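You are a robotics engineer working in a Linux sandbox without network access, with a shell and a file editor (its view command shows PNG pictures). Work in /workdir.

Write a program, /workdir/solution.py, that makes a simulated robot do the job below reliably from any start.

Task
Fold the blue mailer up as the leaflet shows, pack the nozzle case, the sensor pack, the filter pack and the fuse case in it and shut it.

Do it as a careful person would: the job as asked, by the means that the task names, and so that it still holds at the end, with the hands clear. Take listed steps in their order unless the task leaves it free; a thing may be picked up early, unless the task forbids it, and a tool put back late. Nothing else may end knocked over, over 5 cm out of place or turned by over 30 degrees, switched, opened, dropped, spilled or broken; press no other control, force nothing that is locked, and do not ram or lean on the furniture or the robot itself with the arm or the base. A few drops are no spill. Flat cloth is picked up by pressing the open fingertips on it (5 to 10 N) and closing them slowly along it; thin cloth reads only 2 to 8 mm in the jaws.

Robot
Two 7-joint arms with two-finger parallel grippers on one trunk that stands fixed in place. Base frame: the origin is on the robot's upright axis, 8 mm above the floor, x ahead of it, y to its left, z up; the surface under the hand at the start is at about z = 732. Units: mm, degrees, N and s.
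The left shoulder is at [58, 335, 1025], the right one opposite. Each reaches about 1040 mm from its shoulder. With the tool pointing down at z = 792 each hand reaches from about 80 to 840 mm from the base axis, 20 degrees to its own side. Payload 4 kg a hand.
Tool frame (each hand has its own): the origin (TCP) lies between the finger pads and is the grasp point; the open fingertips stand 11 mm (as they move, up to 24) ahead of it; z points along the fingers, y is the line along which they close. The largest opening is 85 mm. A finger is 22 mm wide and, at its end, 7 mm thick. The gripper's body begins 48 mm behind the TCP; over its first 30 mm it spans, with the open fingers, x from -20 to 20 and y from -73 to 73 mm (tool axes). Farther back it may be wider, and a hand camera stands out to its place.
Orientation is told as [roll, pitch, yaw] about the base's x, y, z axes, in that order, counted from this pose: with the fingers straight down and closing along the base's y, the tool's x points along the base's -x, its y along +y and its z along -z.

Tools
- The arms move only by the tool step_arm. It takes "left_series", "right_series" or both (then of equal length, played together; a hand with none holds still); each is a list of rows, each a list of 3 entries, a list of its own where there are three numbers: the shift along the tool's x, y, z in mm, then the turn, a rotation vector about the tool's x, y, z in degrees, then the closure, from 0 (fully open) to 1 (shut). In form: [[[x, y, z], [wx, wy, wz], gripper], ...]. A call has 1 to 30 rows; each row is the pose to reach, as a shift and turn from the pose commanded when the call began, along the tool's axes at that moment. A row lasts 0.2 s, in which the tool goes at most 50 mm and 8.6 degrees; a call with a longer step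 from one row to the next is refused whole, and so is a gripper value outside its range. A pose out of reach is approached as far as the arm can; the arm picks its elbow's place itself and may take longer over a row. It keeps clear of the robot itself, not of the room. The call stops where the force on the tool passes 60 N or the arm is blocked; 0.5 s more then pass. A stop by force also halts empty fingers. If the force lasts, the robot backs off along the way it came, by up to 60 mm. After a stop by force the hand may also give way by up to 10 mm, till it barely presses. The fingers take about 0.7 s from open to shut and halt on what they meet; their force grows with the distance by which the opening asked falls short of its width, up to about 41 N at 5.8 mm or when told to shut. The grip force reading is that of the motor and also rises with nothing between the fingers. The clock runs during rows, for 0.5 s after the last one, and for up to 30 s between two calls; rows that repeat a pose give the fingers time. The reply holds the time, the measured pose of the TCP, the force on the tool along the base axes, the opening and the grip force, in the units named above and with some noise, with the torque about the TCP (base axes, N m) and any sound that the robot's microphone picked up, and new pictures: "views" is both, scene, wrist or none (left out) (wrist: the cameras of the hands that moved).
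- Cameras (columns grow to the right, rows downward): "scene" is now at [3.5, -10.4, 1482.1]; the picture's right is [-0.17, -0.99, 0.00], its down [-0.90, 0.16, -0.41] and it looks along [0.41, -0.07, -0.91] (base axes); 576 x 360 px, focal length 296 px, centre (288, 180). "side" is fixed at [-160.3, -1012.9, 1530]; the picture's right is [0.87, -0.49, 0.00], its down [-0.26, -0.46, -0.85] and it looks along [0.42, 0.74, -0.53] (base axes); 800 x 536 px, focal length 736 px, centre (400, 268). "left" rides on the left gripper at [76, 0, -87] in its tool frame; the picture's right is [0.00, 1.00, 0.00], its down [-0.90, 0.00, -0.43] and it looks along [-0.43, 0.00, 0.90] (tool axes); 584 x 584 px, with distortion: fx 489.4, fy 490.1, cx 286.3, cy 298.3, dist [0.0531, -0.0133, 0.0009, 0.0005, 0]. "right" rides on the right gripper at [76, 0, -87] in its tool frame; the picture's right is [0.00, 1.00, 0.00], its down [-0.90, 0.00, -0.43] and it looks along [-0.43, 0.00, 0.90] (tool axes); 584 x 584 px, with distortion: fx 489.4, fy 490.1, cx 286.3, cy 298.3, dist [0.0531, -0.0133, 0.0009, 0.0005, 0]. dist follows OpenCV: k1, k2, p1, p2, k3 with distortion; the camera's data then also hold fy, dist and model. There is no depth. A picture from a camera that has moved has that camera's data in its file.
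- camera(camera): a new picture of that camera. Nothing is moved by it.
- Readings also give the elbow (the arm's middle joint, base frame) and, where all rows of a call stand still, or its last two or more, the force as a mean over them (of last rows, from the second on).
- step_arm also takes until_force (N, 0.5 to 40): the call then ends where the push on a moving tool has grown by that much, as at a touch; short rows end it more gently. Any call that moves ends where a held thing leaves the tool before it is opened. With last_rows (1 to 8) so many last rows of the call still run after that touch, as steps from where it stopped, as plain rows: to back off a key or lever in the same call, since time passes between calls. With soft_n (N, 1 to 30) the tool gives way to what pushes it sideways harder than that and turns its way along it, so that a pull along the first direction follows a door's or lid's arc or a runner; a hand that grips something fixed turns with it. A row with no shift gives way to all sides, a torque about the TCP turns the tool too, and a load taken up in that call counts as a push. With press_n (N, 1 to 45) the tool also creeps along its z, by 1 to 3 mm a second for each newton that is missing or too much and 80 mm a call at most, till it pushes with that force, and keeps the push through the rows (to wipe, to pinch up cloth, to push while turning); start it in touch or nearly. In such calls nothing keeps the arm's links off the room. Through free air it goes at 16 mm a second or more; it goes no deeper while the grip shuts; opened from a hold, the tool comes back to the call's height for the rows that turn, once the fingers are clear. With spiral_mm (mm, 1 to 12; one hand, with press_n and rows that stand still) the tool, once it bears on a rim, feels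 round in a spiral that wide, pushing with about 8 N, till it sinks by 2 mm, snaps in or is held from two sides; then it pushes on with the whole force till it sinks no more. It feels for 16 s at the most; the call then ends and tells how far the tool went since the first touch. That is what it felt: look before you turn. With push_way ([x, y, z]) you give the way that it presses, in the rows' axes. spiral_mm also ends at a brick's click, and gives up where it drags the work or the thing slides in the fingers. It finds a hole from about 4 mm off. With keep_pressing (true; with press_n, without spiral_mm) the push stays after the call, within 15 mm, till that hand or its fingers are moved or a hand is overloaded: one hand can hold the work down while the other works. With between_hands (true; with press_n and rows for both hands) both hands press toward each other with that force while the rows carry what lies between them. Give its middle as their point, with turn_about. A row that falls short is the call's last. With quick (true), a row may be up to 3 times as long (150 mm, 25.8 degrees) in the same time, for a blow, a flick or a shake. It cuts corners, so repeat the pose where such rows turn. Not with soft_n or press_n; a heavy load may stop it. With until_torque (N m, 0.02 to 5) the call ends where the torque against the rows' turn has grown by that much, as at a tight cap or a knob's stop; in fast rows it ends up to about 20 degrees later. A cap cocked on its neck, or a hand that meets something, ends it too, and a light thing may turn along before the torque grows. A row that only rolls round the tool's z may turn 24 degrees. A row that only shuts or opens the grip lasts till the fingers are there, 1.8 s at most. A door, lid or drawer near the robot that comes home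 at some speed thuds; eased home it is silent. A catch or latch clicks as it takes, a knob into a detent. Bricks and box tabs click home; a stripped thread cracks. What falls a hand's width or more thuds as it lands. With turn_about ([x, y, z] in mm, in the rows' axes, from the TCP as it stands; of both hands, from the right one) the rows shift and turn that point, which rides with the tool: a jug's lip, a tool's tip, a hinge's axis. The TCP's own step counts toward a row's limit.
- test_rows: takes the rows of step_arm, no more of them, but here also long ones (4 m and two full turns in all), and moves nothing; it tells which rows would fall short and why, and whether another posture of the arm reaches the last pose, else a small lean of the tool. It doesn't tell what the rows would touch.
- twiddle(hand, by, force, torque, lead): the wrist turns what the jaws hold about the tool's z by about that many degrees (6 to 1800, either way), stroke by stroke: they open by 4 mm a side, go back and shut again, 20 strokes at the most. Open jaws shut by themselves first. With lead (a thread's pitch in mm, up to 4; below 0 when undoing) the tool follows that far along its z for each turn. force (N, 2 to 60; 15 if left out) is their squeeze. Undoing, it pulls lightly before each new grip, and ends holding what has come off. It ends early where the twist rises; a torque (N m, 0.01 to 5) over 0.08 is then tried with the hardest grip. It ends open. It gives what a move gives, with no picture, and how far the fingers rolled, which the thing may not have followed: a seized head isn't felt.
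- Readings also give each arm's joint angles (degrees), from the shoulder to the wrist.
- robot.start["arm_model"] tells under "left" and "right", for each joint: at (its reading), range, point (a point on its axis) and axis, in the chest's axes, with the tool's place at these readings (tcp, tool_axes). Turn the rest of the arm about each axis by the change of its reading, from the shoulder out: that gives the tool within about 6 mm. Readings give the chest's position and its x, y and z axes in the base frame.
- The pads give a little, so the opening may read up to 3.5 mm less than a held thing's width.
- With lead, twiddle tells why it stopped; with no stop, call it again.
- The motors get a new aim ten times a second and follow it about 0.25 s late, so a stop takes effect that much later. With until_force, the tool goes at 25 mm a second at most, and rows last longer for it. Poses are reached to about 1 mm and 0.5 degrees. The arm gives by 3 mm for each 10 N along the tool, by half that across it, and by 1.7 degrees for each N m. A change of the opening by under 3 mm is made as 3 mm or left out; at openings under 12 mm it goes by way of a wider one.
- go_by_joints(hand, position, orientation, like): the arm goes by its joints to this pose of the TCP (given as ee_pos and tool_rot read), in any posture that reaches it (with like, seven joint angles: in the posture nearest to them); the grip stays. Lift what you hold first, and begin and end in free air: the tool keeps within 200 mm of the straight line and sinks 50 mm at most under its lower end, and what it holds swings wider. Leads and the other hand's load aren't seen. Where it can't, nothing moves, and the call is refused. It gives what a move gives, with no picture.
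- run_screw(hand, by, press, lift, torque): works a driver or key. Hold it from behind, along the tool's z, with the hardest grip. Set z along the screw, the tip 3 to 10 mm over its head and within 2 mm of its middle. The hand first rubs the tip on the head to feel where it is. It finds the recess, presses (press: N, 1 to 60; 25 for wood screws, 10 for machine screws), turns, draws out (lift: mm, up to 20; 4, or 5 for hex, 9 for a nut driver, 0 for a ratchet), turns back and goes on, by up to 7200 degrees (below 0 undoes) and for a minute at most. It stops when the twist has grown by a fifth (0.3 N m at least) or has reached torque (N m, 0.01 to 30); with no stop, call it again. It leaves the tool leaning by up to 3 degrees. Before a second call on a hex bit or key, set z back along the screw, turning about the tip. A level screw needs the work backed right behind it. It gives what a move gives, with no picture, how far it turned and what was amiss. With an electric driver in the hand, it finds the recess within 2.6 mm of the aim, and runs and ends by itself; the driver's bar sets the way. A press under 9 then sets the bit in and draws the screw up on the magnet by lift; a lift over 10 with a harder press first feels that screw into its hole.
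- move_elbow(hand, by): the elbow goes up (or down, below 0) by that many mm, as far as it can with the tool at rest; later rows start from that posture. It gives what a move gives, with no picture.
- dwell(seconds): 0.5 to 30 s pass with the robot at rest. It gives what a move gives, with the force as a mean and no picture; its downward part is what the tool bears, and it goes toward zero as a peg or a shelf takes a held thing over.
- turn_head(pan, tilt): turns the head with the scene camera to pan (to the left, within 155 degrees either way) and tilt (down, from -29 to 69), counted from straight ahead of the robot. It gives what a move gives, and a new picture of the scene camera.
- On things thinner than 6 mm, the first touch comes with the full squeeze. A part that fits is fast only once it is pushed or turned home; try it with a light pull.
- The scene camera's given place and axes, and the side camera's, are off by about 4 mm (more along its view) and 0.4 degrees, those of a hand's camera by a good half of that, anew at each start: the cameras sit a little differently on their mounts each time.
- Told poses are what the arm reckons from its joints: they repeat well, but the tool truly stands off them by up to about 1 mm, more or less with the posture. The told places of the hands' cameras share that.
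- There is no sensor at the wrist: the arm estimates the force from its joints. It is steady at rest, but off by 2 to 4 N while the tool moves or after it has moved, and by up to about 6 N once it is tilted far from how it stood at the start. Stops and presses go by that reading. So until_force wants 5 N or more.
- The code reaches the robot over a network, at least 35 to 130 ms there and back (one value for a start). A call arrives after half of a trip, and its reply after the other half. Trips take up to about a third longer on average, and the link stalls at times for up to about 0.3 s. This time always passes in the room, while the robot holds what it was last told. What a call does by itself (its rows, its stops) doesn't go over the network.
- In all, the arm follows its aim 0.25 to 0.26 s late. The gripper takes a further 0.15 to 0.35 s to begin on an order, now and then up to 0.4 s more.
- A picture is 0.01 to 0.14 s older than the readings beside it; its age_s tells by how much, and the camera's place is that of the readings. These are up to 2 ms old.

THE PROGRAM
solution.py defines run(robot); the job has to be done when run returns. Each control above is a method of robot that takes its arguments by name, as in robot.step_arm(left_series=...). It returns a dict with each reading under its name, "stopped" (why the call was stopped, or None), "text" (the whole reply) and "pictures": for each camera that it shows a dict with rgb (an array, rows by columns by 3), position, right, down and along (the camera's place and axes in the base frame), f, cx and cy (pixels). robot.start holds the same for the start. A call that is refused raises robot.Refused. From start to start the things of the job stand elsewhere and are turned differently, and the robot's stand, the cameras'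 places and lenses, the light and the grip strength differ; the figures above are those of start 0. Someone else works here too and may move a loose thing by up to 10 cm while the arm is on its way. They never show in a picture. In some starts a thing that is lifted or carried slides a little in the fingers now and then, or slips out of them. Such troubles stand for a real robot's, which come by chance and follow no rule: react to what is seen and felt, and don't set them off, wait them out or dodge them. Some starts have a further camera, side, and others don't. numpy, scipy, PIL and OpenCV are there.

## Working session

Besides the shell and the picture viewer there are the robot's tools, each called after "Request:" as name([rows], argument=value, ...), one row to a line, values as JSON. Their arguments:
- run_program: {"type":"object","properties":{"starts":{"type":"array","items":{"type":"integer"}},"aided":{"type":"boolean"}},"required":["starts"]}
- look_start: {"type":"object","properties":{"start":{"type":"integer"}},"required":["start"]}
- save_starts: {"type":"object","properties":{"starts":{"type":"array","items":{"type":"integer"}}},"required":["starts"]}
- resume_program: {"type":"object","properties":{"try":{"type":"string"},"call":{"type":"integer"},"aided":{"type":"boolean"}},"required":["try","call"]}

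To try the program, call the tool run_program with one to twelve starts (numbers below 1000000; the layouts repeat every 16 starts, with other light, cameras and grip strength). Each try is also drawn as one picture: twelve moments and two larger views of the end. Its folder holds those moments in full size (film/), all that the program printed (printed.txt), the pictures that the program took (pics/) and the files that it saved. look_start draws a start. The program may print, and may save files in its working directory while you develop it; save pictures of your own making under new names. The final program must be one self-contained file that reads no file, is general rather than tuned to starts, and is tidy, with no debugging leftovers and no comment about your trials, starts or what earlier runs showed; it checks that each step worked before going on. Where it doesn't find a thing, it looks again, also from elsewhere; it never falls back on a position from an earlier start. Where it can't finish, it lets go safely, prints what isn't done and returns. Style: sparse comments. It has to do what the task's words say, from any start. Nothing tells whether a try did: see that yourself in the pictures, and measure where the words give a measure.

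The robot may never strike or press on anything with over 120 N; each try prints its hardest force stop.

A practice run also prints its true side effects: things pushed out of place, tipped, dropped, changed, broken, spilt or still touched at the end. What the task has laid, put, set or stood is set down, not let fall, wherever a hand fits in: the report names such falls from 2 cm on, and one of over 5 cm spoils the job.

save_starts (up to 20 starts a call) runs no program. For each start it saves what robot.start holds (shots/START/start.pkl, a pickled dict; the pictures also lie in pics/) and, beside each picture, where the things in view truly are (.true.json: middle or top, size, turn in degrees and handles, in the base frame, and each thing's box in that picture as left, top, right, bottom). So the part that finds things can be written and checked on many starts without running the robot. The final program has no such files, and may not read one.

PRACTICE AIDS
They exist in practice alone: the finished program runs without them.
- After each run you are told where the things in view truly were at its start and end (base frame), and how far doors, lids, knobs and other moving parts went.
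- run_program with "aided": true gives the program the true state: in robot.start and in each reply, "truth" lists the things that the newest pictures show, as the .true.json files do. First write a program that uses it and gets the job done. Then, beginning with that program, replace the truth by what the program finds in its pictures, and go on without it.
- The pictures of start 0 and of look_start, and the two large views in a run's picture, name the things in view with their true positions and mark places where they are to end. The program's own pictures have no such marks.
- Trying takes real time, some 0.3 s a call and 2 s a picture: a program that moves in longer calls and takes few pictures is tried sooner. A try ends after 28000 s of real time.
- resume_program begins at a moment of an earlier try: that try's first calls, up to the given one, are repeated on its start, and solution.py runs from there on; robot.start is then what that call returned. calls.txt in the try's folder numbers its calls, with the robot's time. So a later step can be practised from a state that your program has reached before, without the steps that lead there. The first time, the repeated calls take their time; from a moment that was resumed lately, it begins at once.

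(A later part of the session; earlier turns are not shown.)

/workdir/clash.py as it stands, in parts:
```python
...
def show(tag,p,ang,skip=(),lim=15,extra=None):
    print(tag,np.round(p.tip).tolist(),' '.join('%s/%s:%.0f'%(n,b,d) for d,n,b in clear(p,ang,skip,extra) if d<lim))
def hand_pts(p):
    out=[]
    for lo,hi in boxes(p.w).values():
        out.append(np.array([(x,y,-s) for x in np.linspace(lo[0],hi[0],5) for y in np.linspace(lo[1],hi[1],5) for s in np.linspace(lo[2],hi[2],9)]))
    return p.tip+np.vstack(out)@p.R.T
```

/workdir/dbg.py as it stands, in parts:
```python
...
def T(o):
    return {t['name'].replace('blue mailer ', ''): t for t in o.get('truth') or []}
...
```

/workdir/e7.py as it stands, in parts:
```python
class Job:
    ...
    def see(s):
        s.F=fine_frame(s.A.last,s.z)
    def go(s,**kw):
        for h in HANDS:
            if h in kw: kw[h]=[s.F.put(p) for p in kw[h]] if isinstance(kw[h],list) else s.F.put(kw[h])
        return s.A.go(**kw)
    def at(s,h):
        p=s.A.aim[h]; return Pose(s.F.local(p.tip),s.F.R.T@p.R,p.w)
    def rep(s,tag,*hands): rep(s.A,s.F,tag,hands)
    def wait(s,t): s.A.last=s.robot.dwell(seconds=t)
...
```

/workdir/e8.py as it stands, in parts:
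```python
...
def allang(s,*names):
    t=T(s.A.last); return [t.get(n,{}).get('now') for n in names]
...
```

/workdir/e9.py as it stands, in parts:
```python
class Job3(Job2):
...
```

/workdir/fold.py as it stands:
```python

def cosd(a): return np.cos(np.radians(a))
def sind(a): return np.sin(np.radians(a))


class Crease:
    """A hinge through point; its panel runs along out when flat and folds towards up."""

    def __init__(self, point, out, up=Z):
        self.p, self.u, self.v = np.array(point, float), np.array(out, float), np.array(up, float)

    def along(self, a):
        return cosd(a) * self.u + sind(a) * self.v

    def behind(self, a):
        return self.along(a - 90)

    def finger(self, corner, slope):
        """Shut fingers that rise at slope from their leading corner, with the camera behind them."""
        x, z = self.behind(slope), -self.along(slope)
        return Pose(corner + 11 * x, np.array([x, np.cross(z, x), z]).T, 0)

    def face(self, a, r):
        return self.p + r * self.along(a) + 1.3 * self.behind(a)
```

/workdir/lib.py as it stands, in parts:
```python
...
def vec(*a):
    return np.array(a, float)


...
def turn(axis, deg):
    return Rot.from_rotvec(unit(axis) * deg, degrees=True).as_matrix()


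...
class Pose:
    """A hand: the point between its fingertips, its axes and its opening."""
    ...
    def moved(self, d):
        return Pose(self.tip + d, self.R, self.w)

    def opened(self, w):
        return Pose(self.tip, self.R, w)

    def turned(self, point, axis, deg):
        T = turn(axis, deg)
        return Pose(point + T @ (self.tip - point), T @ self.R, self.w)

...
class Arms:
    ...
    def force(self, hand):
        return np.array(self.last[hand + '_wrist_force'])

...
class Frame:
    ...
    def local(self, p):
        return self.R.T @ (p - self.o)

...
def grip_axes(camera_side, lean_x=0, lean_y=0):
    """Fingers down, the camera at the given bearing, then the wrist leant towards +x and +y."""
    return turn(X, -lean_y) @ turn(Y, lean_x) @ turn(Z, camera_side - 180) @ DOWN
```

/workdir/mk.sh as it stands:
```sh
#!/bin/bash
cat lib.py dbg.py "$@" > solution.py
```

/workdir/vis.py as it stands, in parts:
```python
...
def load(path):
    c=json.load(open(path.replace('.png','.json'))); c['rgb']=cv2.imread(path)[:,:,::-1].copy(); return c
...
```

Request:
resume_program(try="046_start10", call=106, aided=true)

```text
start 10: the program ran to its end; ended at 303 s after 16 calls; force stops 0; side effects: spares mailer left side is still touched; spares mailer left inner is still touched; picture: runs/048_start10/film.png
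truly, at the start (base frame, mm): blue mailer middle [538.0, 18.0, 741.0], turned -175.0 degrees; nozzle case middle [432.0, 307.0, 748.0], turned 39.0 degrees; blue mailer inside top [538.0, 14.0, 743.0], turned -175.0 degrees; sensor pack middle [598.0, 303.0, 748.0], turned -131.0 degrees; filter pack middle [379.0, -230.0, 748.0], turned 130.0 degrees; fuse case middle [552.0, -352.0, 748.0], turned 171.0 degrees; blue mailer front wall middle [531.0, 102.0, 741.0], turned to 0.0 degrees (shut 90.0, open 0.0); blue mailer right front ear middle [412.0, 92.0, 741.0], turned to -0.0 degrees (shut 90.0, open 0.0); blue mailer tuck flap middle [557.0, -229.0, 741.0], turned to -0.0 degrees (shut 90.0, open 0.0); blue mailer right lid wing middle [444.0, -159.0, 741.0], turned to 0.0 degrees (shut 90.0, open 0.0); blue mailer lid middle [551.0, -150.0, 741.0], turned to -0.0 degrees (shut 90.0, open 0.0); blue mailer left front ear middle [651.0, 111.0, 741.0], turned to -0.0 degrees (shut 90.0, open 0.0); blue mailer back wall middle [545.0, -67.0, 741.0], turned to -0.0 degrees (shut 90.0, open 0.0); blue mailer right outer wall middle [411.0, 8.0, 741.0], turned to -0.0 degrees (shut 90.0, open 0.0); blue mailer right back ear middle [425.0, -75.0, 741.0], turned to 0.0 degrees (shut 90.0, open 0.0); blue mailer left lid wing middle [659.0, -142.0, 741.0], turned to 0.0 degrees (shut 90.0, open 0.0)
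truly, at the end (base frame, mm): blue mailer middle [478.0, 14.0, 741.0], turned -90.0 degrees; nozzle case middle [432.0, 307.0, 748.0], turned 39.0 degrees; blue mailer inside top [482.0, 14.0, 743.0], turned -90.0 degrees; sensor pack middle [598.0, 303.0, 748.0], turned -131.0 degrees; filter pack middle [379.0, -230.0, 748.0], turned 130.0 degrees; fuse case middle [552.0, -352.0, 748.0], turned 171.0 degrees; blue mailer left wall top middle [478.0, 109.0, 799.0], turned to 82.3 degrees (shut 90.0, open 0.0); blue mailer left inner wall middle [478.0, 106.0, 771.0], turned to 98.1 degrees (shut 90.0, open 0.0); blue mailer left outer wall middle [478.0, 112.0, 770.0], turned to 89.6 degrees (shut 90.0, open 0.0); blue mailer left back ear middle [510.0, 109.0, 769.0], turned to 89.5 degrees (shut 90.0, open 0.0); blue mailer right wall top middle [478.0, -81.0, 799.0], turned to 80.9 degrees (shut 90.0, open 0.0); blue mailer right lid wing middle [560.0, -94.0, 848.0], turned to -0.0 degrees (shut 90.0, open 0.0); blue mailer left lid wing middle [560.0, 122.0, 848.0], turned to 0.0 degrees (shut 90.0, open 0.0); blue mailer right inner wall middle [478.0, -78.0, 771.0], turned to 98.2 degrees (shut 90.0, open 0.0); blue mailer front wall middle [422.0, 14.0, 770.0], turned to 90.8 degrees (shut 90.0, open 0.0); blue mailer back wall middle [535.0, 14.0, 770.0], turned to 90.1 degrees (shut 90.0, open 0.0)
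truly, parts that move: blue mailer front wall turns from 90 (shut) to 0 (open) degrees: 0 at the start, 0 to 90.8 on the way, 90.8 at the end; blue mailer right front ear turns from 90 (shut) to 0 (open) degrees: -0 at the start, -0 to 164.9 on the way, 90 at the end; blue mailer tuck flap turns from 90 (shut) to 0 (open) degrees: -0 at the start, -0 to -0 on the way, -0 at the end; blue mailer right lid wing turns from 90 (shut) to 0 (open) degrees: 0 at the start, 0 to 0 on the way, -0 at the end; blue mailer lid turns from 90 (shut) to 0 (open) degrees: -0 at the start, -27 to -0 on the way, -27 at the end; blue mailer left front ear turns from 90 (shut) to 0 (open) degrees: -0 at the start, -0 to -0 on the way, -0 at the end; blue mailer back wall turns from 90 (shut) to 0 (open) degrees: -0 at the start, -0 to 90.1 on the way, 90.1 at the end; blue mailer right outer wall turns from 90 (shut) to 0 (open) degrees: -0 at the start, -0 to 90.5 on the way, 90.4 at the end
pried [10.4, 44.2, 18.4] t=278 |r [185.5, 0.1, 56.6] w0.0 F[1.0, 0.7, 0.9]  
rest [0.7, 19.8, 6.3] t=279 |r [234.6, -0.1, 2.1] w0.0 F[-0.2, 1.1, -0.3]  
22 [8.6, 29.3, 10.0] t=282 |r [188.8, 0.2, 27.3] w0.0 F[0.0, 0.4, -1.1]  
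48 [29.7, 36.3, 12.5] t=283 |r [164.8, 0.1, 56.4] w0.0 F[0.3, 1.5, -2.2]  
88 [72.3, 33.5, 11.8] t=285 |r [110.0, 0.3, 79.4] w0.0 F[0.0, 1.6, 0.3]  
165 [90.5, 59.6, 16.3] t=287 |r [74.0, 0.9, 70.0] w0.0 F[-0.3, -0.9, 0.8]  
turned [89.9, 66.9, 14.7] t=290 |r [62.9, 0.5, 68.8] w0.0 F[-0.7, 0.2, 1.5]  
210 [90.5, 98.7, 17.6] t=292 |r [77.7, 0.0, 38.9] w46.0 F[-0.5, 2.2, 0.5]  
pinch [90.4, 72.5, 107.6] t=296 |r [96.9, 1.1, 20.3] w14.4 F[0.5, -0.2, 8.7]  
open [89.7, 76.1, 103.0] t=299 |r [97.9, -0.3, 17.2] w30.4 F[0.3, 0.3, 0.4]  
off [89.7, 76.5, 102.6] t=301 |r [92.3, -0.2, 65.7] w0.0 F[-0.9, 1.0, -0.3]  
seat [90.4, 80.9, 98.3] t=302 |r [92.0, -0.2, 59.9] w0.0 F[0.9, -2.6, 13.5]  
    >> heard: click, click
 t=303  bW=90 fW=91 LbE=90 LiW=98 LoW=90 LWT=82 RiW=98 RWT=81 M[478.0, 14.0, 741.0] y-90 t0
```

```bash
cd /workdir; tail -2 runs/048_start10/calls.txt; python3 -c "
import cv2
a=cv2.imread('runs/048_start10/film.png'); print(a.shape)
h=a.shape[0]; cv2.imwrite('v/a.png',a[int(h*0.55):])"; ls runs/048_start10/film
```

```text
121 302.4 s step_arm
122 303.4 s step_arm
(1000, 1280, 3)
00_265s.png
01_265s.png
02_279s.png
03_279s.png
04_279s.png
05_279s.png
06_296s.png
07_296s.png
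08_296s.png
09_296s.png
10_303s.png
11_303s.png
```

View /workdir/v/a.png

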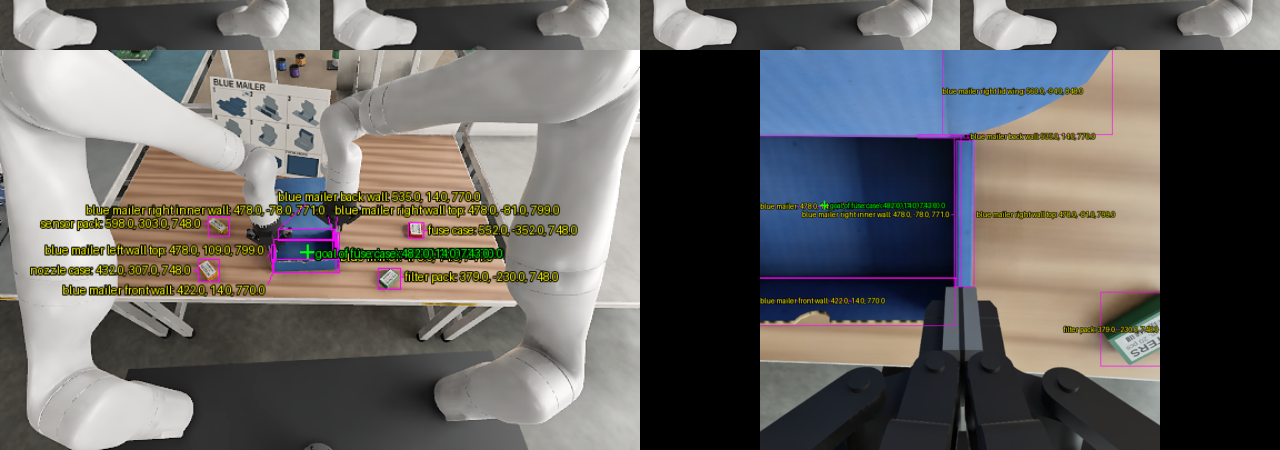

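```bash
cd /workdir
cat > e10.py <<'E'
LID=Crease([0,56.5,58.5],Z,-Y)
def lid_grip(side,a,d=98,w=0,f=0):
    p=Pose(LID.p+X*45*side+d*LID.along(a),turn(X,a)@grip_axes(90-90*side),w)
    return p.turned(LID.p+109.3*LID.along(a),X,f)
def wing_pose(side,a,k):
    C=Crease(LID.p+X*87*side+64*LID.along(a),X*side,LID.along(a+90))
    R=turn(X,a)@grip_axes(90,side*np.interp(k,[0,90,150],[25,15,15]),-np.interp(k,[0,90,150],[3,8,12]))
    return Pose(C.p+np.interp(k,[0,60,150],[32,36,36])*C.along(k)+np.interp(k,[0,45,90,150],[12.5,10,7,7])*C.behind(k),R,0)
def strip_hold(side):
    R=grip_axes(90-90*side,25*side,0)
    return Pose(vec(99.5*side,-5,60)+4*R[:,0],R,60)
def flap_push(x,a,f,r):
    th=a+f
    c=LID.p+X*x+109.3*LID.along(a)+1.5*LID.behind(th)
    lean=np.interp(th,[20,90,175],[0,0,20])
    R=grip_axes(90,0,-lean)
    if th<=90+lean: return Pose(c+r*LID.along(th)+11*R[:,0],R,0)
    return Pose(c+(r-22)*LID.along(th)-11*R[:,0],R,0)
PUSH=[(-27,45),(-20,55),(-10,65),(0,75),(10,81),(20,88),(30,96),(40,103),(50,109),(58,113),(64,113),(70,110),(75,104)]
E
cat > t.py <<'E'
exec(open('clash.py').read()); exec(open('e10.py').read())
box={'front':90,'back':90}
for s in ('left','right'):
    box.update({s+' outer':90,s+' top':82,s+' inner':98,s+' front ear':90,s+' back ear':90})
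a=-12
H=lid_grip(-1,a)
for k in (-15,0,30,60,90,120,150,160):
    show('wing%d'%k,wing_pose(1,a,k),dict(box,lid=a,**{'right wing':max(k,0)}),extra={'H':hand_pts(H)},lim=25)
H=strip_hold(-1)
w={'left wing':87,'right wing':87}
for a,f in PUSH+[(90,90)]:
    show('hold',H,dict(box,lid=a,flap=f,**w),skip=('left outer','left top','left inner','left back ear','left front ear'),lim=10)
    show('   push%d'%a,flap_push(10,a,f,44),dict(box,lid=a,flap=f,**w),extra={'H':hand_pts(H)},lim=25)
for f in (0,45,85):
    show('bend',lid_grip(1,-27,122,0,f),dict(box,lid=-27,flap=f,**w),extra={'H':hand_pts(H)},lim=25)
E
python3 t.py
```

```text
wing-15 [115.0, 90.0, 117.0] right wing/pad-:8 flap/kn2-:15 lid/el-:20
wing0 [119.0, 82.0, 119.0] right wing/pad-:0 flap/kn2-:19 lid/el-:24
wing30 [122.0, 62.0, 123.0] right wing/pad-:-1 flap/kn2-:17 lid/el-:24
wing60 [113.0, 44.0, 127.0] right wing/fol-:-1 flap/kn-:17 lid/el-:22
wing90 [94.0, 35.0, 129.0] right wing/fol-:-2
wing120 [75.0, 36.0, 128.0] right wing/fol-:-2 flap/body:22 lid/pad+:24
wing150 [59.0, 46.0, 126.0] right wing/pad-:-2 lid/pad+:13 flap/body:14
wing160 [56.0, 51.0, 125.0] right wing/pad-:-3 lid/pad+:8 flap/body:11 H/kn2-:23
hold [-103.0, -5.0, 58.0] 
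   push-27 [10.0, 105.0, 198.0] flap/pad-:2
hold [-103.0, -5.0, 58.0] 
   push-20 [10.0, 81.0, 198.0] flap/pad-:2
hold [-103.0, -5.0, 58.0] 
   push-10 [10.0, 51.0, 193.0] flap/pad-:2
hold [-103.0, -5.0, 58.0] left wing/pad+:8
   push0 [10.0, 25.0, 181.0] flap/pad-:2 lid/pad+:24
hold [-103.0, -5.0, 58.0] left wing/pad+:6
   push10 [10.0, 4.0, 167.0] flap/pad+:2 lid/pad+:22
hold [-103.0, -5.0, 58.0] left wing/pad+:5
   push20 [10.0, -13.0, 155.0] flap/pad+:2 lid/pad+:22
hold [-103.0, -5.0, 58.0] left wing/pad+:5
   push30 [10.0, -28.0, 140.0] flap/pad+:2 lid/pad+:20
hold [-103.0, -5.0, 58.0] left wing/pad+:5
   push40 [10.0, -39.0, 123.0] flap/pad+:2 lid/pad+:18
hold [-103.0, -5.0, 58.0] left wing/pad+:5
   push50 [10.0, -47.0, 106.0] flap/pad+:2 lid/pad+:14
hold [-103.0, -5.0, 58.0] left wing/pad-:4 lid/pad+:10
   push58 [10.0, -52.0, 91.0] flap/pad+:2 lid/pad+:12
hold [-103.0, -5.0, 58.0] left wing/pad-:4 lid/pad+:9
   push64 [10.0, -55.0, 81.0] flap/pad+:2 lid/pad+:10 front/pad+:20
hold [-103.0, -5.0, 58.0] left wing/pad-:5 lid/pad+:7
   push70 [10.0, -58.0, 70.0] flap/pad+:2 lid/pad+:9 front/pad+:12
hold [-103.0, -5.0, 58.0] left wing/pad-:5 lid/pad+:6
   push75 [10.0, -61.0, 61.0] flap/pad+:2 front/pad+:4 lid/pad+:9
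hold [-103.0, -5.0, 58.0] left wing/pad-:8 lid/pad-:8
   push90 [10.0, -65.0, 33.0] front/pad+:-2 flap/pad+:2 lid/pad+:9
bend [45.0, 112.0, 167.0] flap/pad-:-0 lid/pad-:13
bend [45.0, 102.0, 168.0] flap/pad+:-0 lid/pad+:13
bend [45.0, 95.0, 163.0] flap/pad+:-0 lid/pad+:13
```

```bash
cd /workdir && cat > r.py <<'E'
def run(robot):
    s=Job3(robot)
    def rp(tag,*h): rep(s.A,s.F,'%s %s'%(tag,allang(s,'lid','tuck flap','left lid wing','right lid wing')),h,False)
    q=s.at('left').opened(30)
    s.go(left=[q]*4+[q.moved(Z*50),q.moved(vec(-60,-40,180))],right=[s.at('right')]*4+[s.at('right').moved(vec(90,-40,100))]); s.see()
    for side in (1,-1):
        hand,other=('right','left') if side>0 else ('left','right')
        a0=-27 if side>0 else -24
        start=wing_pose(side,-12,-25)
        s.go(**{other:[lid_grip(-side,a0,200,50)],hand:[start.moved(vec(side*60,25,100))]}); rp('over',other)
        s.go(**{other:[lid_grip(-side,a0+3,98,50),lid_grip(-side,a0+3,98,20),lid_grip(-side,-12,98,10)]+[lid_grip(-side,-12,98,0)]*3}); rp('gripped',other); s.rep('')
        s.go(**{hand:[start.moved(X*side*50),start]})
        s.go(speed=120,**{hand:[wing_pose(side,-12,k) for k in range(-10,51,15)]}); rp('50',hand)
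        s.go(speed=120,**{hand:[wing_pose(side,-12,k) for k in range(60,151,15)]}); s.wait(2); rp('150',hand)
        s.go(**{hand:[wing_pose(side,-12,k) for k in range(135,44,-15)]+[wing_pose(side,-12,45).moved(vec(side*50,0,100))]}); rp('off',hand)
        s.go(**{other:[lid_grip(-side,-12,98,50)]*3+[lid_grip(-side,-18,200,50),lid_grip(-side,-18,200,50).moved(X*-side*110)]}); rp('let go',other); s.see(); s.rep('')
    H=strip_hold(-1)
    s.go(left=[H.moved(vec(-30,0,60)),H.moved(Z*6)],right=[lid_grip(1,-24,200,50)]*2)
    s.go(speed=25,left=H.moved(-Z*11)); rp('held','left'); s.rep('')
    s.go(right=[lid_grip(1,-24,124,50)]+[lid_grip(1,-24,124,5)]*3); rp('flap gripped','right')
    s.go(right=[lid_grip(1,-27,124,5,f) for f in range(6,91,6)]); s.wait(2); rp('bent','right','left')
    s.go(right=[lid_grip(1,-27,124,w,f) for f,w in ((80,10),(60,20),(45,40))]+[lid_grip(1,-27,185,40,45)]); rp('rest','right')
    s.go(right=[flap_push(10,-27,45,44).moved(vec(0,25,40)),flap_push(10,-27,45,44).moved(vec(0,25,0))])
    for a,f in PUSH:
        s.go(speed=80,right=flap_push(10,a,f,44)); rp('%d %d'%(a,f),'right')
    s.go(right=s.at('right').moved(vec(0,-20,0))); s.wait(1); rp('free','right'); s.rep('')
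    p=Pose([10,-35,60],grip_axes(90),0)
    s.go(right=[s.at('right').moved(Z*50),p.moved(Z*45)])
    for z in (20,10,3,-3,-8):
        s.go(speed=40,right=p.moved(Z*z)); rp('z%d'%z,'right')
    s.go(right=p.moved(Z*100),left=H.moved(vec(-30,0,60))); s.wait(3); rp('end'); s.rep('')
E
./mk.sh fold.py e7.py e8.py e9.py e10.py r.py
```

```text
(no output)
```

Request:
resume_program(try="048_start10", call=122, aided=true)

```text
start 10: the program ran to its end; ended at 402 s after 48 calls; force stops 0; side effects: none; picture: runs/049_start10/film.png
truly, at the start (base frame, mm): blue mailer middle [538.0, 18.0, 741.0], turned -175.0 degrees; nozzle case middle [432.0, 307.0, 748.0], turned 39.0 degrees; blue mailer inside top [538.0, 14.0, 743.0], turned -175.0 degrees; sensor pack middle [598.0, 303.0, 748.0], turned -131.0 degrees; filter pack middle [379.0, -230.0, 748.0], turned 130.0 degrees; fuse case middle [552.0, -352.0, 748.0], turned 171.0 degrees; blue mailer front wall middle [531.0, 102.0, 741.0], turned to 0.0 degrees (shut 90.0, open 0.0); blue mailer right front ear middle [412.0, 92.0, 741.0], turned to -0.0 degrees (shut 90.0, open 0.0); blue mailer tuck flap middle [557.0, -229.0, 741.0], turned to -0.0 degrees (shut 90.0, open 0.0); blue mailer right lid wing middle [444.0, -159.0, 741.0], turned to 0.0 degrees (shut 90.0, open 0.0); blue mailer lid middle [551.0, -150.0, 741.0], turned to -0.0 degrees (shut 90.0, open 0.0); blue mailer left front ear middle [651.0, 111.0, 741.0], turned to -0.0 degrees (shut 90.0, open 0.0); blue mailer back wall middle [545.0, -67.0, 741.0], turned to -0.0 degrees (shut 90.0, open 0.0); blue mailer right outer wall middle [411.0, 8.0, 741.0], turned to -0.0 degrees (shut 90.0, open 0.0); blue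 mailer right back ear middle [425.0, -75.0, 741.0], turned to 0.0 degrees (shut 90.0, open 0.0); blue mailer left lid wing middle [659.0, -142.0, 741.0], turned to 0.0 degrees (shut 90.0, open 0.0)
truly, at the end (base frame, mm): blue mailer middle [467.0, -35.0, 741.0], turned -56.0 degrees; nozzle case middle [432.0, 307.0, 748.0], turned 39.0 degrees; blue mailer inside top [471.0, -33.0, 743.0], turned -56.0 degrees; sensor pack middle [598.0, 303.0, 748.0], turned -131.0 degrees; filter pack middle [379.0, -230.0, 748.0], turned 130.0 degrees; fuse case middle [552.0, -352.0, 748.0], turned 171.0 degrees; blue mailer tuck flap middle [434.0, -58.0, 879.0], turned to 53.2 degrees (shut 90.0, open 0.0); blue mailer left lid wing middle [422.0, 40.0, 827.0], turned to 88.3 degrees (shut 90.0, open 0.0); blue mailer left wall top middle [414.0, 44.0, 799.0], turned to 82.3 degrees (shut 90.0, open 0.0); blue mailer left outer wall middle [413.0, 46.0, 770.0], turned to 89.6 degrees (shut 90.0, open 0.0); blue mailer left inner wall middle [417.0, 41.0, 771.0], turned to 96.9 degrees (shut 90.0, open 0.0); blue mailer left back ear middle [441.0, 61.0, 769.0], turned to 89.5 degrees (shut 90.0, open 0.0); blue mailer lid middle [484.0, -24.0, 840.0], turned to 41.6 degrees (shut 90.0, open 0.0); blue mailer front wall middle [421.0, -67.0, 770.0], turned to 91.0 degrees (shut 90.0, open 0.0); blue mailer right front ear middle [494.0, -132.0, 768.0], turned to 89.5 degrees (shut 90.0, open 0.0); blue mailer back wall middle [514.0, -4.0, 770.0], turned to 89.7 degrees (shut 90.0, open 0.0)
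truly, parts that move: blue mailer front wall turns from 90 (shut) to 0 (open) degrees: 0 at the start, 0 to 91.1 on the way, 91 at the end; blue mailer right front ear turns from 90 (shut) to 0 (open) degrees: -0 at the start, -0 to 164.9 on the way, 89.5 at the end; blue mailer tuck flap turns from 90 (shut) to 0 (open) degrees: -0 at the start, -0 to 96.6 on the way, 53.2 at the end; blue mailer right lid wing turns from 90 (shut) to 0 (open) degrees: 0 at the start, -8.7 to 0 on the way, -5.8 at the end; blue mailer lid turns from 90 (shut) to 0 (open) degrees: -0 at the start, -31.6 to 77.3 on the way, 41.6 at the end; blue mailer left front ear turns from 90 (shut) to 0 (open) degrees: -0 at the start, -0 to -0 on the way, -0 at the end; blue mailer back wall turns from 90 (shut) to 0 (open) degrees: -0 at the start, -0 to 91.3 on the way, 89.7 at the end; blue mailer right outer wall turns from 90 (shut) to 0 (open) degrees: -0 at the start, -0 to 90.5 on the way, 89.6 at the end
-0.1, -1.3, -0.2]  
 t=350  LbE=90 LiW=97 Llidwg=88 LoW=90 LWT=82 lid=-24 RbE=90 RWT=81 tk=2 M[418.0, -52.0, 741.0] y-71 t0
held [-23.8, 1.5, 88.2, -0.1] t=360 |l [-103.5, -3.2, 55.5] w62.0 F[-4.0, -0.6, 14.7]  
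 t=360  bW=91 fW=91 LbE=90 LiW=97 Llidwg=88 LoW=90 LWT=82 lid=-24 tk=2 M[420.0, -52.0, 741.0] y-70 t0
flap gripped [-24.6, 1.3, 88.2, -0.1] t=362 |r [44.6, 107.6, 172.5] w3.9 F[0.1, -1.2, -0.4]  
bent [-22.8, 83.0, 88.2, -0.1] t=368 |r [44.5, 92.1, 164.8] w3.9 F[-0.7, 2.2, 0.3] |l [-103.1, -3.0, 55.4] w62.0 F[-4.0, -1.1, 15.7]  
rest [-23.5, 44.7, 88.2, -0.1] t=371 |r [43.6, 83.0, 229.0] w40.6 F[-1.2, 1.4, -0.9]  
-27 45 [-23.5, 44.7, 88.2, -0.1] t=376 |r [10.1, 105.7, 198.9] w0.0 F[-0.5, -0.3, -1.0]  
-20 55 [-17.3, 46.9, 88.2, -0.1] t=377 |r [9.5, 81.8, 198.0] w0.0 F[-1.2, 0.7, 0.0]  
-10 65 [-7.1, 56.6, 88.2, -0.1] t=378 |r [9.8, 52.4, 193.0] w0.0 F[-0.0, 1.5, 1.9]  
0 75 [3.3, 66.7, 88.2, -0.1] t=379 |r [9.3, 25.4, 181.4] w0.0 F[0.1, 1.1, 1.6]  
10 81 [13.1, 73.5, 88.2, -0.1] t=380 |r [9.5, 5.1, 167.8] w0.0 F[1.3, -0.5, 2.1]  
20 88 [23.1, 71.3, 88.2, -0.1] t=381 |r [10.0, -13.4, 157.4] w0.0 F[1.2, -0.8, 4.0]  
30 96 [33.3, 81.4, 88.2, -0.1] t=382 |r [10.0, -28.7, 141.8] w0.0 F[2.0, -4.2, 7.3]  
40 103 [42.8, 90.3, 88.4, -4.3] t=384 |r [10.3, -40.1, 125.6] w0.0 F[2.6, -4.2, 6.1]  
50 109 [53.4, 96.6, 88.7, -8.7] t=384 |r [10.7, -48.9, 106.6] w0.0 F[1.7, -4.8, 5.3]  
58 113 [60.8, 94.1, 88.8, None] t=385 |r [10.7, -53.4, 91.2] w0.0 F[2.9, -3.3, 3.5]  
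64 113 [66.6, 91.5, 88.9, None] t=386 |r [10.9, -57.4, 80.5] w0.0 F[1.5, -3.1, 3.1]  
70 110 [72.6, 89.0, 88.9, None] t=387 |r [10.9, -60.1, 69.3] w0.0 F[1.6, -4.2, 2.7]  
75 104 [77.3, 82.1, 88.9, None] t=388 |r [10.6, -63.1, 60.6] w0.0 F[1.3, -1.5, 2.2]  
free [70.2, 68.2, 88.9, None] t=390 |r [9.3, -80.5, 60.6] w0.0 F[0.2, 0.5, 0.4]  
 t=390  bW=90 fW=90 LbE=91 LiW=97 Llidwg=89 LoW=90 LWT=82 lid=70 RfE=90 tk=68 M[424.0, -53.0, 741.0] y-68 t0
z20 [64.3, 87.8, 88.3, None] t=394 |r [10.4, -36.0, 78.8] w0.0 F[0.5, -3.0, 1.2]  
z10 [69.1, 88.8, 88.3, None] t=395 |r [10.4, -36.1, 68.5] w0.0 F[2.0, -1.1, 1.2]  
z3 [72.3, 88.9, 88.4, None] t=396 |r [10.6, -35.9, 62.1] w0.0 F[1.4, -2.0, 2.1]  
z-3 [74.3, 87.2, 88.4, None] t=396 |r [10.5, -36.0, 56.6] w0.0 F[1.0, -2.3, 2.6]  
z-8 [75.2, 86.7, 88.5, None] t=397 |r [10.3, -35.6, 51.1] w0.0 F[1.0, -1.8, 4.1]  
end [41.6, 53.2, 88.3, -5.8] t=402  
 t=402  fW=91 LbE=90 LiW=97 Llidwg=88 LoW=90 LWT=82 lid=42 Rlidwg=-6 RWT=92 tk=53 M[467.0, -35.0, 741.0] y-56 t0
```

```bash
cd /workdir && head -20 runs/049_start10/printed.txt | cut -c1-200
```

```text
over [-27.0, 1.1, 0.0, -0.0] t=310 |l [-73.8, 100.2, 230.2] w45.6 F[1.9, -1.5, 0.0]  
    >> left hand out of reach, approached as far as the arm can: row 11 (row 11: joint 6 at its end (1 is at the shoulder); short by 9.0 mm and 3.0 degrees)
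gripped [-31.6, 0.5, 0.0, -0.0] t=313 |l [-44.0, 76.8, 154.7] w0.0 F[0.9, 0.5, 0.4]  
 t=313  bW=90 LbE=90 LiW=97 LoW=90 LWT=82 lid=-32 RWT=81 M[426.0, -47.0, 755.0] y-71 t14
50 [-31.6, 0.5, 0.0, -0.1] t=318 |r [116.8, 49.7, 126.0] w0.0 F[-0.1, 0.8, -0.7]  
150 [-31.6, 0.5, 0.0, -0.1] t=324 |r [60.2, 46.8, 126.6] w0.0 F[-1.1, 1.6, -0.3]  
off [-31.6, 0.5, 0.0, -0.1] t=327 |r [168.9, 52.1, 225.3] w0.0 F[-1.6, 0.6, 0.1]  
let go [-28.9, 0.5, 0.0, -0.1] t=329 |l [-46.0, 114.4, 240.0] w49.9 F[1.2, 0.3, 0.0]  
    >> left hand out of reach, approached as far as the arm can: row 6 (row 6: joint 6 at its end (1 is at the shoulder); short by 11.0 mm and 2.0 degrees)
 t=329  bW=90 lid=-29 RbE=90 RfE=90 RiW=98 RoW=90 RWT=81 M[423.0, -48.0, 741.0] y-71 t0
    >> left hand out of reach, approached as far as the arm can: row 6 (row 6: joint 6 at its end (1 is at the shoulder); short by 11.0 mm and 2.0 degrees)
over [-28.9, 0.5, 0.0, -0.1] t=333 |r [61.8, 125.0, 238.8] w45.2 F[-0.1, -0.1, 0.7]  
    >> right hand out of reach, approached as far as the arm can: row 10 (row 10: joint 6 at its end (1 is at the shoulder); short by 12.0 mm and 8.0 degrees)
gripped [-17.5, 4.2, 0.0, -0.1] t=336 |r [44.8, 76.0, 155.2] w3.1 F[-0.2, -0.8, 3.0]  
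 t=336  bW=91 lid=-18 RbE=90 RfE=90 RiW=98 RoW=90 RWT=81 tk=4 M[416.0, -52.0, 741.0] y-71 t0
50 [-17.8, 4.1, 39.3, -0.1] t=339 |l [-117.8, 50.8, 125.4] w0.0 F[0.2, 1.8, 0.2]  
150 [-16.6, 3.2, 156.9, -0.1] t=344 |l [-59.8, 45.2, 126.1] w0.0 F[-1.0, -3.1, -0.5]  
off [-16.0, 2.4, 88.3, -0.1] t=347 |l [-169.3, 51.9, 224.8] w0.0 F[1.3, -0.9, 0.2]  
let go [-23.7, 1.5, 88.3, -0.1] t=350 |r [155.7, 117.9, 248.9] w49.9 F[-0.1, -1.3, -0.2]  
 t=350  LbE=90 LiW=97 Llidwg=88 LoW=90 LWT=82 lid=-24 RbE=90 RWT=81 tk=2 M[418.0, -52.0, 741.0] y-71 t0
```

View /workdir/runs/049_start10/film.png

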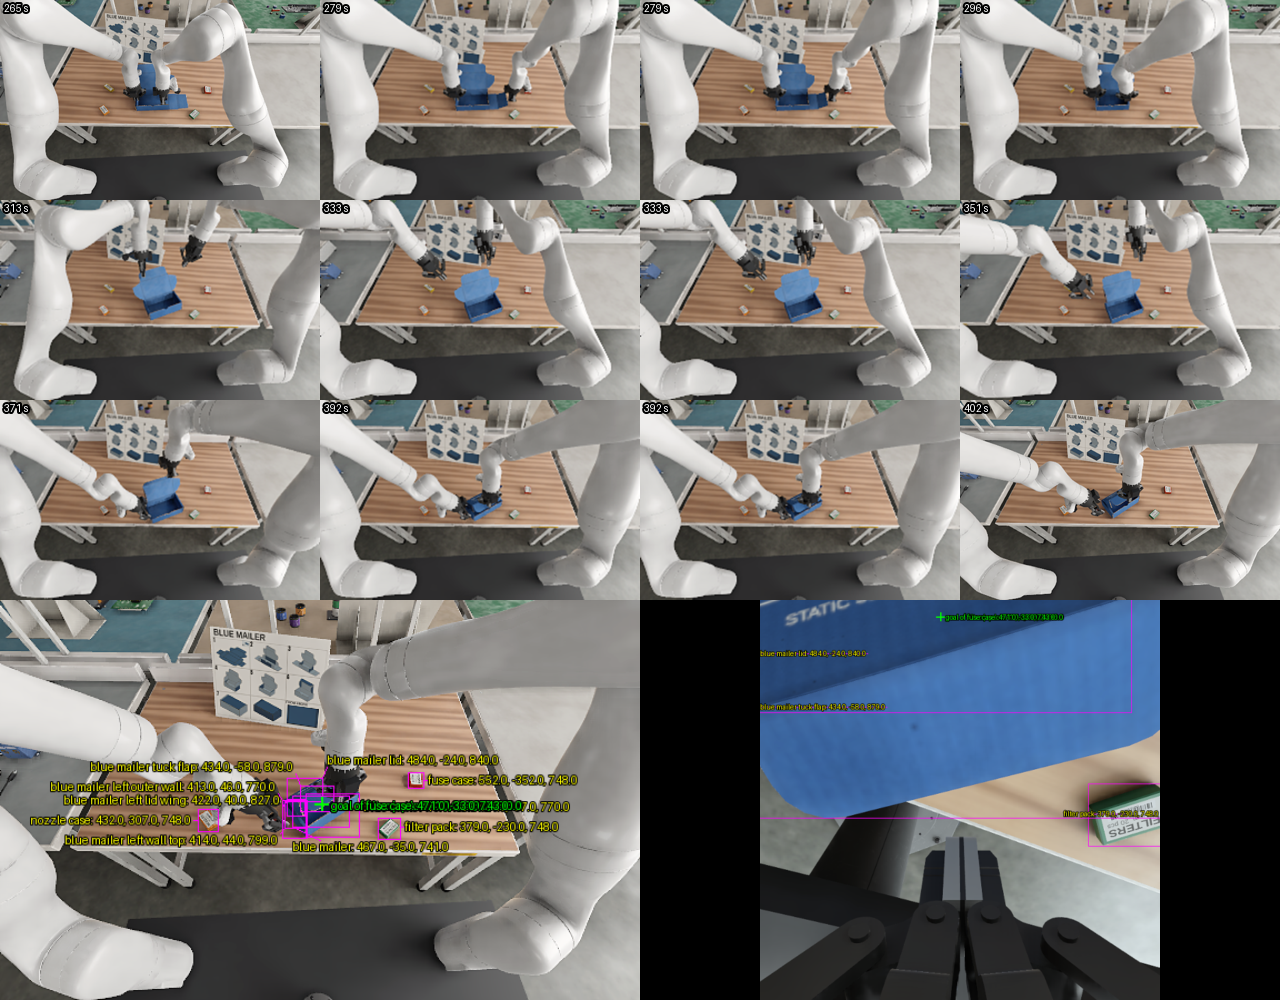

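```bash
cd /workdir
python3 -c "
import json
for t in json.load(open('shots/10/pics/000_scene.true.json'))[:3]: print(t)" 2>&1 | cut -c1-500; ls shots/10 shots/10/pics
cat >> e10.py <<'E'
class Job4(Job3):
    def rl(s,tag,*h): rep(s.A,s.F,'%s %s'%(tag,allang(s,'lid','tuck flap','left lid wing','right lid wing')),h,False)
    def press(s,hand,p,n):
        s.go(**{hand:p.moved(Z*6)}); f0=s.A.force(hand)[2]; d=0.2*n
        for i in range(4):
            s.go(speed=30,**{hand:p.moved(-Z*d)}); f=s.A.force(hand)[2]-f0
            if f>n-5: break
            d+=min(8,(n-f)*.45)
    def pack(s,name,size,across,spot):
        t=T(s.robot.start).get(name) or T(s.robot.camera(camera='scene'))[name]
        c=s.F.local(vec(*t['centre'])); hand='left' if c[0]<0 else 'right'
        jaw=t['yaw']-s.F.yaw+(90 if across else 0); w=size[1] if across else size[0]
        lo=-60-180 if hand=='right' else -120
        b=(jaw+90-lo)%180+lo
        p=Pose([c[0],c[1],7],grip_axes(b),min(85,w+25)); g=p.opened(w-3)
        s.go(**{hand:[p.moved(Z*90),p]}); s.go(**{hand:[g]*3}); s.rep('grip',hand)
        q=Pose([*spot,10.3],grip_axes(-90),w-3)
        s.go(**{hand:[g.moved(Z*72),q.moved(Z*70),q.moved(Z*8)]}); s.go(speed=25,**{hand:[q]}); s.rep('down',hand)
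        s.go(**{hand:[q.opened(w+5)]*4+[q.opened(w+5).moved(Z*80)]})
        return hand
    def away(s,hand):
        p=s.at(hand); s.go(**{hand:Pose([260 if hand=='right' else -260,-30,150],p.R,p.w)})
    def pack_all(s):
        s.pack('nozzle case',(62,36),True,(-44,4)); h=s.pack('sensor pack',(72,28),True,(48,4))
        p=Pose([4,4,9],grip_axes(-90),0)
        s.go(**{h:[p.moved(Z*80)]*3+[p]}); s.go(**{h:[p.opened(w) for w in (20,30,38,46,54,60,64,64,64)]}); s.rep('spread',h)
        s.go(**{h:[p.opened(50)]*2+[p.opened(50).moved(Z*80)]}); s.away(h)
        s.pack('filter pack',(56,36),False,(4,27)); h=s.pack('fuse case',(54,42),False,(4,-16)); s.away(h)
        for n,t in T(s.robot.camera(camera='scene')).items():
            if n.split()[-1] in('case','pack'): print(n,s.F.local(vec(*t['centre'])).round(),t['yaw'],t['size'])
    def wings(s):
        for side in (1,-1):
            hand,other=('right','left') if side>0 else ('left','right')
            a0=-27 if side>0 else -24
            start=wing_pose(side,-12,-25); g=lid_grip(-side,-12,98,0)
            edge=160*(LID.along(a0)-LID.along(-12)); o=g.moved(edge).opened(55); up=LID.along(-12)*85
            s.go(**{other:[o.moved(up-X*side*110),o.moved(up)],hand:[start.moved(vec(side*90,25,100))]}); s.rl('over',other)
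            s.go(**{other:[o,g.moved(edge/2).opened(30),g.opened(10),g,g,g]}); s.rl('gripped',other); s.see()
            s.go(**{hand:[start.moved(X*side*50),start]})
            s.go(speed=120,**{hand:[wing_pose(side,-12,k) for k in range(-15,151,15)]}); s.wait(2); s.rl('150',hand)
            s.go(**{hand:[wing_pose(side,-12,k) for k in range(135,44,-15)]+[wing_pose(side,-12,45).moved(vec(side*70,0,100))]})
            s.go(**{other:[g.opened(20)]*3+[g.moved(edge/2).opened(55),o.moved(up),o.moved(up-X*side*110)]}); s.rl('let go',other); s.see(); s.rep('')
E
cat > r.py <<'E'
def run(robot):
    s=Job4(robot); rp=s.rl
    q=s.at('left').opened(30)
    s.go(left=[q]*4+[q.moved(Z*50),q.moved(vec(-160,-40,120))],right=[s.at('right')]*4+[s.at('right').moved(vec(170,-40,50))]); s.see()
    s.pack_all(); s.see(); s.wings()
    H=strip_hold(-1)
    o=lid_grip(1,-12,124,40).moved(150*(LID.along(-24)-LID.along(-12)))
    s.go(left=[H.moved(vec(-50,0,60))],right=[o.moved(Z*60)]*2)
    s.press('left',H,35); rp('held','left'); s.rep('')
    s.go(right=[o,lid_grip(1,-27,124,15,8)]+[lid_grip(1,-27,124,0,8)]*3); rp('flap gripped','right')
    s.go(right=[lid_grip(1,-27,124,0,f) for f in range(12,97,6)]); s.wait(2); rp('bent','right','left')
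    s.go(right=[lid_grip(1,-27,124,w,f) for f,w in ((80,10),(60,20),(45,40))]+[lid_grip(1,-27,185,40,45)]); rp('rest','right')
    s.go(right=[flap_push(0,-27,45,44).moved(vec(0,25,40)),flap_push(0,-27,45,44).moved(vec(0,25,0))])
    for a,f in PUSH:
        s.go(speed=80,right=flap_push(0,a,f,44)); rp('%d %d'%(a,f),'right')
    s.go(right=s.at('right').moved(vec(0,-20,0))); s.wait(1); rp('free','right'); s.rep('')
    p=Pose([0,-35,60],grip_axes(90),0)
    s.go(right=[s.at('right').moved(Z*50),p.moved(Z*45)])
    for z in (20,10,3,-3,-8):
        s.go(speed=40,right=p.moved(Z*z)); rp('z%d'%z,'right')
    s.go(right=p.moved(Z*100),left=H.moved(vec(-30,0,60))); s.wait(3); rp('end'); s.rep('')
E
./mk.sh fold.py e7.py e8.py e9.py e10.py r.py
```

```text
Traceback (most recent call last):
  File "<string>", line 3, in <module>
    for t in json.load(open('shots/10/pics/000_scene.true.json'))[:3]: print(t)
             ~~~~~~~~~~~~~~~~~~~~~~~~~~~~~~~~~~~~~~~~~~~~~~~~~~~~^^^^
KeyError: slice(None, 3, None)
shots/10:
pics
start.pkl

shots/10/pics:
000_left.json
000_left.png
000_left.true.json
000_right.json
000_right.png
000_right.true.json
000_scene.json
000_scene.png
000_scene.true.json
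000_side.json
000_side.png
000_side.true.json
```

Request:
resume_program(try="048_start10", call=122, aided=true)

```text
start 10: the program ran to its end; ended at 474 s after 75 calls; force stops 0; side effects: none; picture: runs/050_start10/film.png
truly, at the start (base frame, mm): blue mailer middle [538.0, 18.0, 741.0], turned -175.0 degrees; nozzle case middle [432.0, 307.0, 748.0], turned 39.0 degrees; blue mailer inside top [538.0, 14.0, 743.0], turned -175.0 degrees; sensor pack middle [598.0, 303.0, 748.0], turned -131.0 degrees; filter pack middle [379.0, -230.0, 748.0], turned 130.0 degrees; fuse case middle [552.0, -352.0, 748.0], turned 171.0 degrees; blue mailer front wall middle [531.0, 102.0, 741.0], turned to 0.0 degrees (shut 90.0, open 0.0); blue mailer right front ear middle [412.0, 92.0, 741.0], turned to -0.0 degrees (shut 90.0, open 0.0); blue mailer tuck flap middle [557.0, -229.0, 741.0], turned to -0.0 degrees (shut 90.0, open 0.0); blue mailer right lid wing middle [444.0, -159.0, 741.0], turned to 0.0 degrees (shut 90.0, open 0.0); blue mailer lid middle [551.0, -150.0, 741.0], turned to -0.0 degrees (shut 90.0, open 0.0); blue mailer left front ear middle [651.0, 111.0, 741.0], turned to -0.0 degrees (shut 90.0, open 0.0); blue mailer back wall middle [545.0, -67.0, 741.0], turned to -0.0 degrees (shut 90.0, open 0.0); blue mailer right outer wall middle [411.0, 8.0, 741.0], turned to -0.0 degrees (shut 90.0, open 0.0); blue mailer right back ear middle [425.0, -75.0, 741.0], turned to 0.0 degrees (shut 90.0, open 0.0); blue mailer left lid wing middle [659.0, -142.0, 741.0], turned to 0.0 degrees (shut 90.0, open 0.0)
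truly, at the end (base frame, mm): blue mailer middle [489.0, -31.0, 741.0], turned -92.0 degrees; nozzle case middle [494.0, 40.0, 751.0], turned -2.0 degrees; blue mailer inside top [493.0, -31.0, 743.0], turned -92.0 degrees; sensor pack middle [499.0, -73.0, 751.0], turned -170.0 degrees; filter pack middle [514.0, -11.0, 751.0], turned -80.0 degrees; blue mailer left wall top middle [492.0, 65.0, 799.0], turned to 83.2 degrees (shut 90.0, open 0.0); blue mailer left lid wing middle [491.0, 57.0, 787.0], turned to 89.0 degrees (shut 90.0, open 0.0); blue mailer left outer wall middle [492.0, 68.0, 770.0], turned to 89.5 degrees (shut 90.0, open 0.0); blue mailer left inner wall middle [492.0, 61.0, 771.0], turned to 96.1 degrees (shut 90.0, open 0.0); blue mailer lid middle [492.0, -31.0, 807.0], turned to 81.9 degrees (shut 90.0, open 0.0); blue mailer left back ear middle [524.0, 63.0, 769.0], turned to 89.5 degrees (shut 90.0, open 0.0); blue mailer tuck flap middle [437.0, -29.0, 791.0], turned to 95.7 degrees (shut 90.0, open 0.0); blue mailer front wall middle [432.0, -29.0, 770.0], turned to 89.4 degrees (shut 90.0, open 0.0); blue mailer right wall top middle [486.0, -126.0, 799.0], turned to 81.1 degrees (shut 90.0, open 0.0); blue mailer right lid wing middle [485.0, -118.0, 787.0], turned to 88.6 degrees (shut 90.0, open 0.0); blue mailer back wall middle [546.0, -32.0, 770.0], turned to 89.1 degrees (shut 90.0, open 0.0)
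truly, parts that move: blue mailer front wall turns from 90 (shut) to 0 (open) degrees: 0 at the start, 0 to 90.8 on the way, 89.4 at the end; blue mailer right front ear turns from 90 (shut) to 0 (open) degrees: -0 at the start, -0 to -0 on the way, -0 at the end; blue mailer tuck flap turns from 90 (shut) to 0 (open) degrees: -0 at the start, -0 to 104.8 on the way, 95.7 at the end; blue mailer right lid wing turns from 90 (shut) to 0 (open) degrees: 0 at the start, -1.4 to 155.4 on the way, 88.6 at the end; blue mailer lid turns from 90 (shut) to 0 (open) degrees: -0 at the start, -28.5 to 82.1 on the way, 81.9 at the end; blue mailer left front ear turns from 90 (shut) to 0 (open) degrees: -0 at the start, -0 to -0 on the way, -0 at the end; blue mailer back wall turns from 90 (shut) to 0 (open) degrees: -0 at the start, -0 to 91.1 on the way, 89.1 at the end; blue mailer right outer wall turns from 90 (shut) to 0 (open) degrees: -0 at the start, -0 to 89.6 on the way, 89.6 at the end
=88 LoW=90 LWT=83 lid=-24 RbE=90 Rlidwg=87 RWT=81 tk=2 M[488.0, -30.0, 741.0] y-92 t0
held [-23.6, 1.5, 88.4, 87.3] t=431 |l [-102.1, -3.7, 56.1] w62.8 F[-1.3, -5.0, 33.5]  
 t=431  bW=91 fW=89 LbE=90 LiW=96 Llidwg=88 LoW=90 LWT=83 lid=-24 Rlidwg=87 tk=2 M[488.0, -30.0, 741.0] y-92 t0
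flap gripped [-26.8, 6.8, 88.4, 87.3] t=434 |r [44.7, 110.1, 170.6] w2.7 F[-2.0, -1.3, 2.6]  
bent [-26.7, 95.7, 88.4, 87.3] t=441 |r [44.5, 92.6, 162.0] w2.7 F[-1.6, 2.9, 1.2] |l [-102.1, -3.5, 56.1] w62.8 F[-1.1, -4.9, 33.2]  
rest [-25.6, 52.3, 88.4, 87.3] t=443 |r [44.2, 82.1, 228.4] w40.2 F[-0.4, -0.7, -0.7]  
-27 45 [-25.6, 52.3, 88.4, 87.3] t=448 |r [-0.5, 104.8, 198.0] w0.0 F[-0.6, -0.6, -1.2]  
-20 55 [-19.8, 55.0, 88.4, 87.3] t=449 |r [-0.4, 80.5, 198.5] w0.0 F[-0.1, -0.0, 0.8]  
-10 65 [-11.0, 64.3, 88.4, 87.3] t=450 |r [-0.3, 51.2, 193.1] w0.0 F[-0.3, 0.8, 0.3]  
0 75 [-1.4, 74.4, 88.4, 87.3] t=451 |r [-0.7, 25.4, 181.2] w0.0 F[0.5, 0.2, 1.6]  
10 81 [8.8, 79.3, 88.4, 87.3] t=452 |r [-0.6, 4.0, 168.0] w0.0 F[0.3, 0.1, 1.5]  
20 88 [18.4, 83.1, 88.4, 87.3] t=453 |r [-1.0, -13.2, 157.2] w0.0 F[0.1, -1.3, 3.9]  
30 96 [28.0, 93.2, 88.4, 87.3] t=454 |r [-0.7, -27.3, 141.3] w0.0 F[-0.8, -1.3, 3.1]  
40 103 [38.5, 98.4, 88.4, 87.3] t=455 |r [-0.6, -40.2, 124.5] w0.0 F[0.2, -2.9, 3.5]  
50 109 [49.2, 102.9, 88.7, 87.7] t=456 |r [-0.8, -49.0, 106.1] w0.0 F[0.4, -2.3, 4.3]  
58 113 [57.8, 104.8, 88.8, 88.0] t=457 |r [-0.8, -54.0, 91.6] w0.0 F[0.0, -3.3, 3.0]  
64 113 [63.9, 103.3, 88.8, 88.2] t=458 |r [-0.9, -57.4, 81.0] w0.0 F[-0.6, -3.5, 2.3]  
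70 110 [70.1, 101.3, 88.9, 88.3] t=459 |r [-0.8, -60.2, 69.6] w0.0 F[-0.0, -2.9, 1.9]  
75 104 [71.8, 100.9, 88.9, 88.4] t=460 |r [-0.5, -61.7, 60.4] w0.0 F[-1.3, -1.0, 0.5]  
free [71.6, 100.9, 88.9, 88.4] t=462 |r [-0.3, -81.0, 60.1] w0.0 F[-0.7, -0.1, -1.3]  
 t=462  bW=90 fW=89 LbE=91 LiW=96 Llidwg=89 LoW=90 LWT=83 lid=72 Rlidwg=88 tk=101 M[489.0, -31.0, 741.0] y-92 t0
z20 [78.9, 97.9, 88.9, 88.6] t=465 |r [-0.2, -34.9, 80.2] w0.0 F[0.6, -0.8, 2.0]  
z10 [81.2, 96.6, 88.9, 88.6] t=466 |r [-0.6, -35.7, 75.1] w0.0 F[1.9, -2.2, 11.1]  
z3 [81.5, 96.4, 88.9, 88.6] t=467 |r [-0.7, -35.6, 74.3] w0.0 F[4.3, -4.8, 22.8]  
z-3 [81.8, 96.1, 88.9, 88.6] t=468 |r [-0.7, -35.3, 74.1] w0.0 F[6.5, -7.1, 32.9]  
z-8 [82.1, 95.7, 88.9, 88.6] t=469 |r [-0.8, -35.1, 73.9] w0.0 F[8.5, -9.0, 42.2]  
end [81.9, 95.7, 89.0, 88.6] t=474  
 t=474  fW=89 LbE=90 LiW=96 Llidwg=89 LoW=90 LWT=83 lid=82 Rlidwg=89 RWT=81 tk=96 M[489.0, -31.0, 741.0] y-92 t0
```

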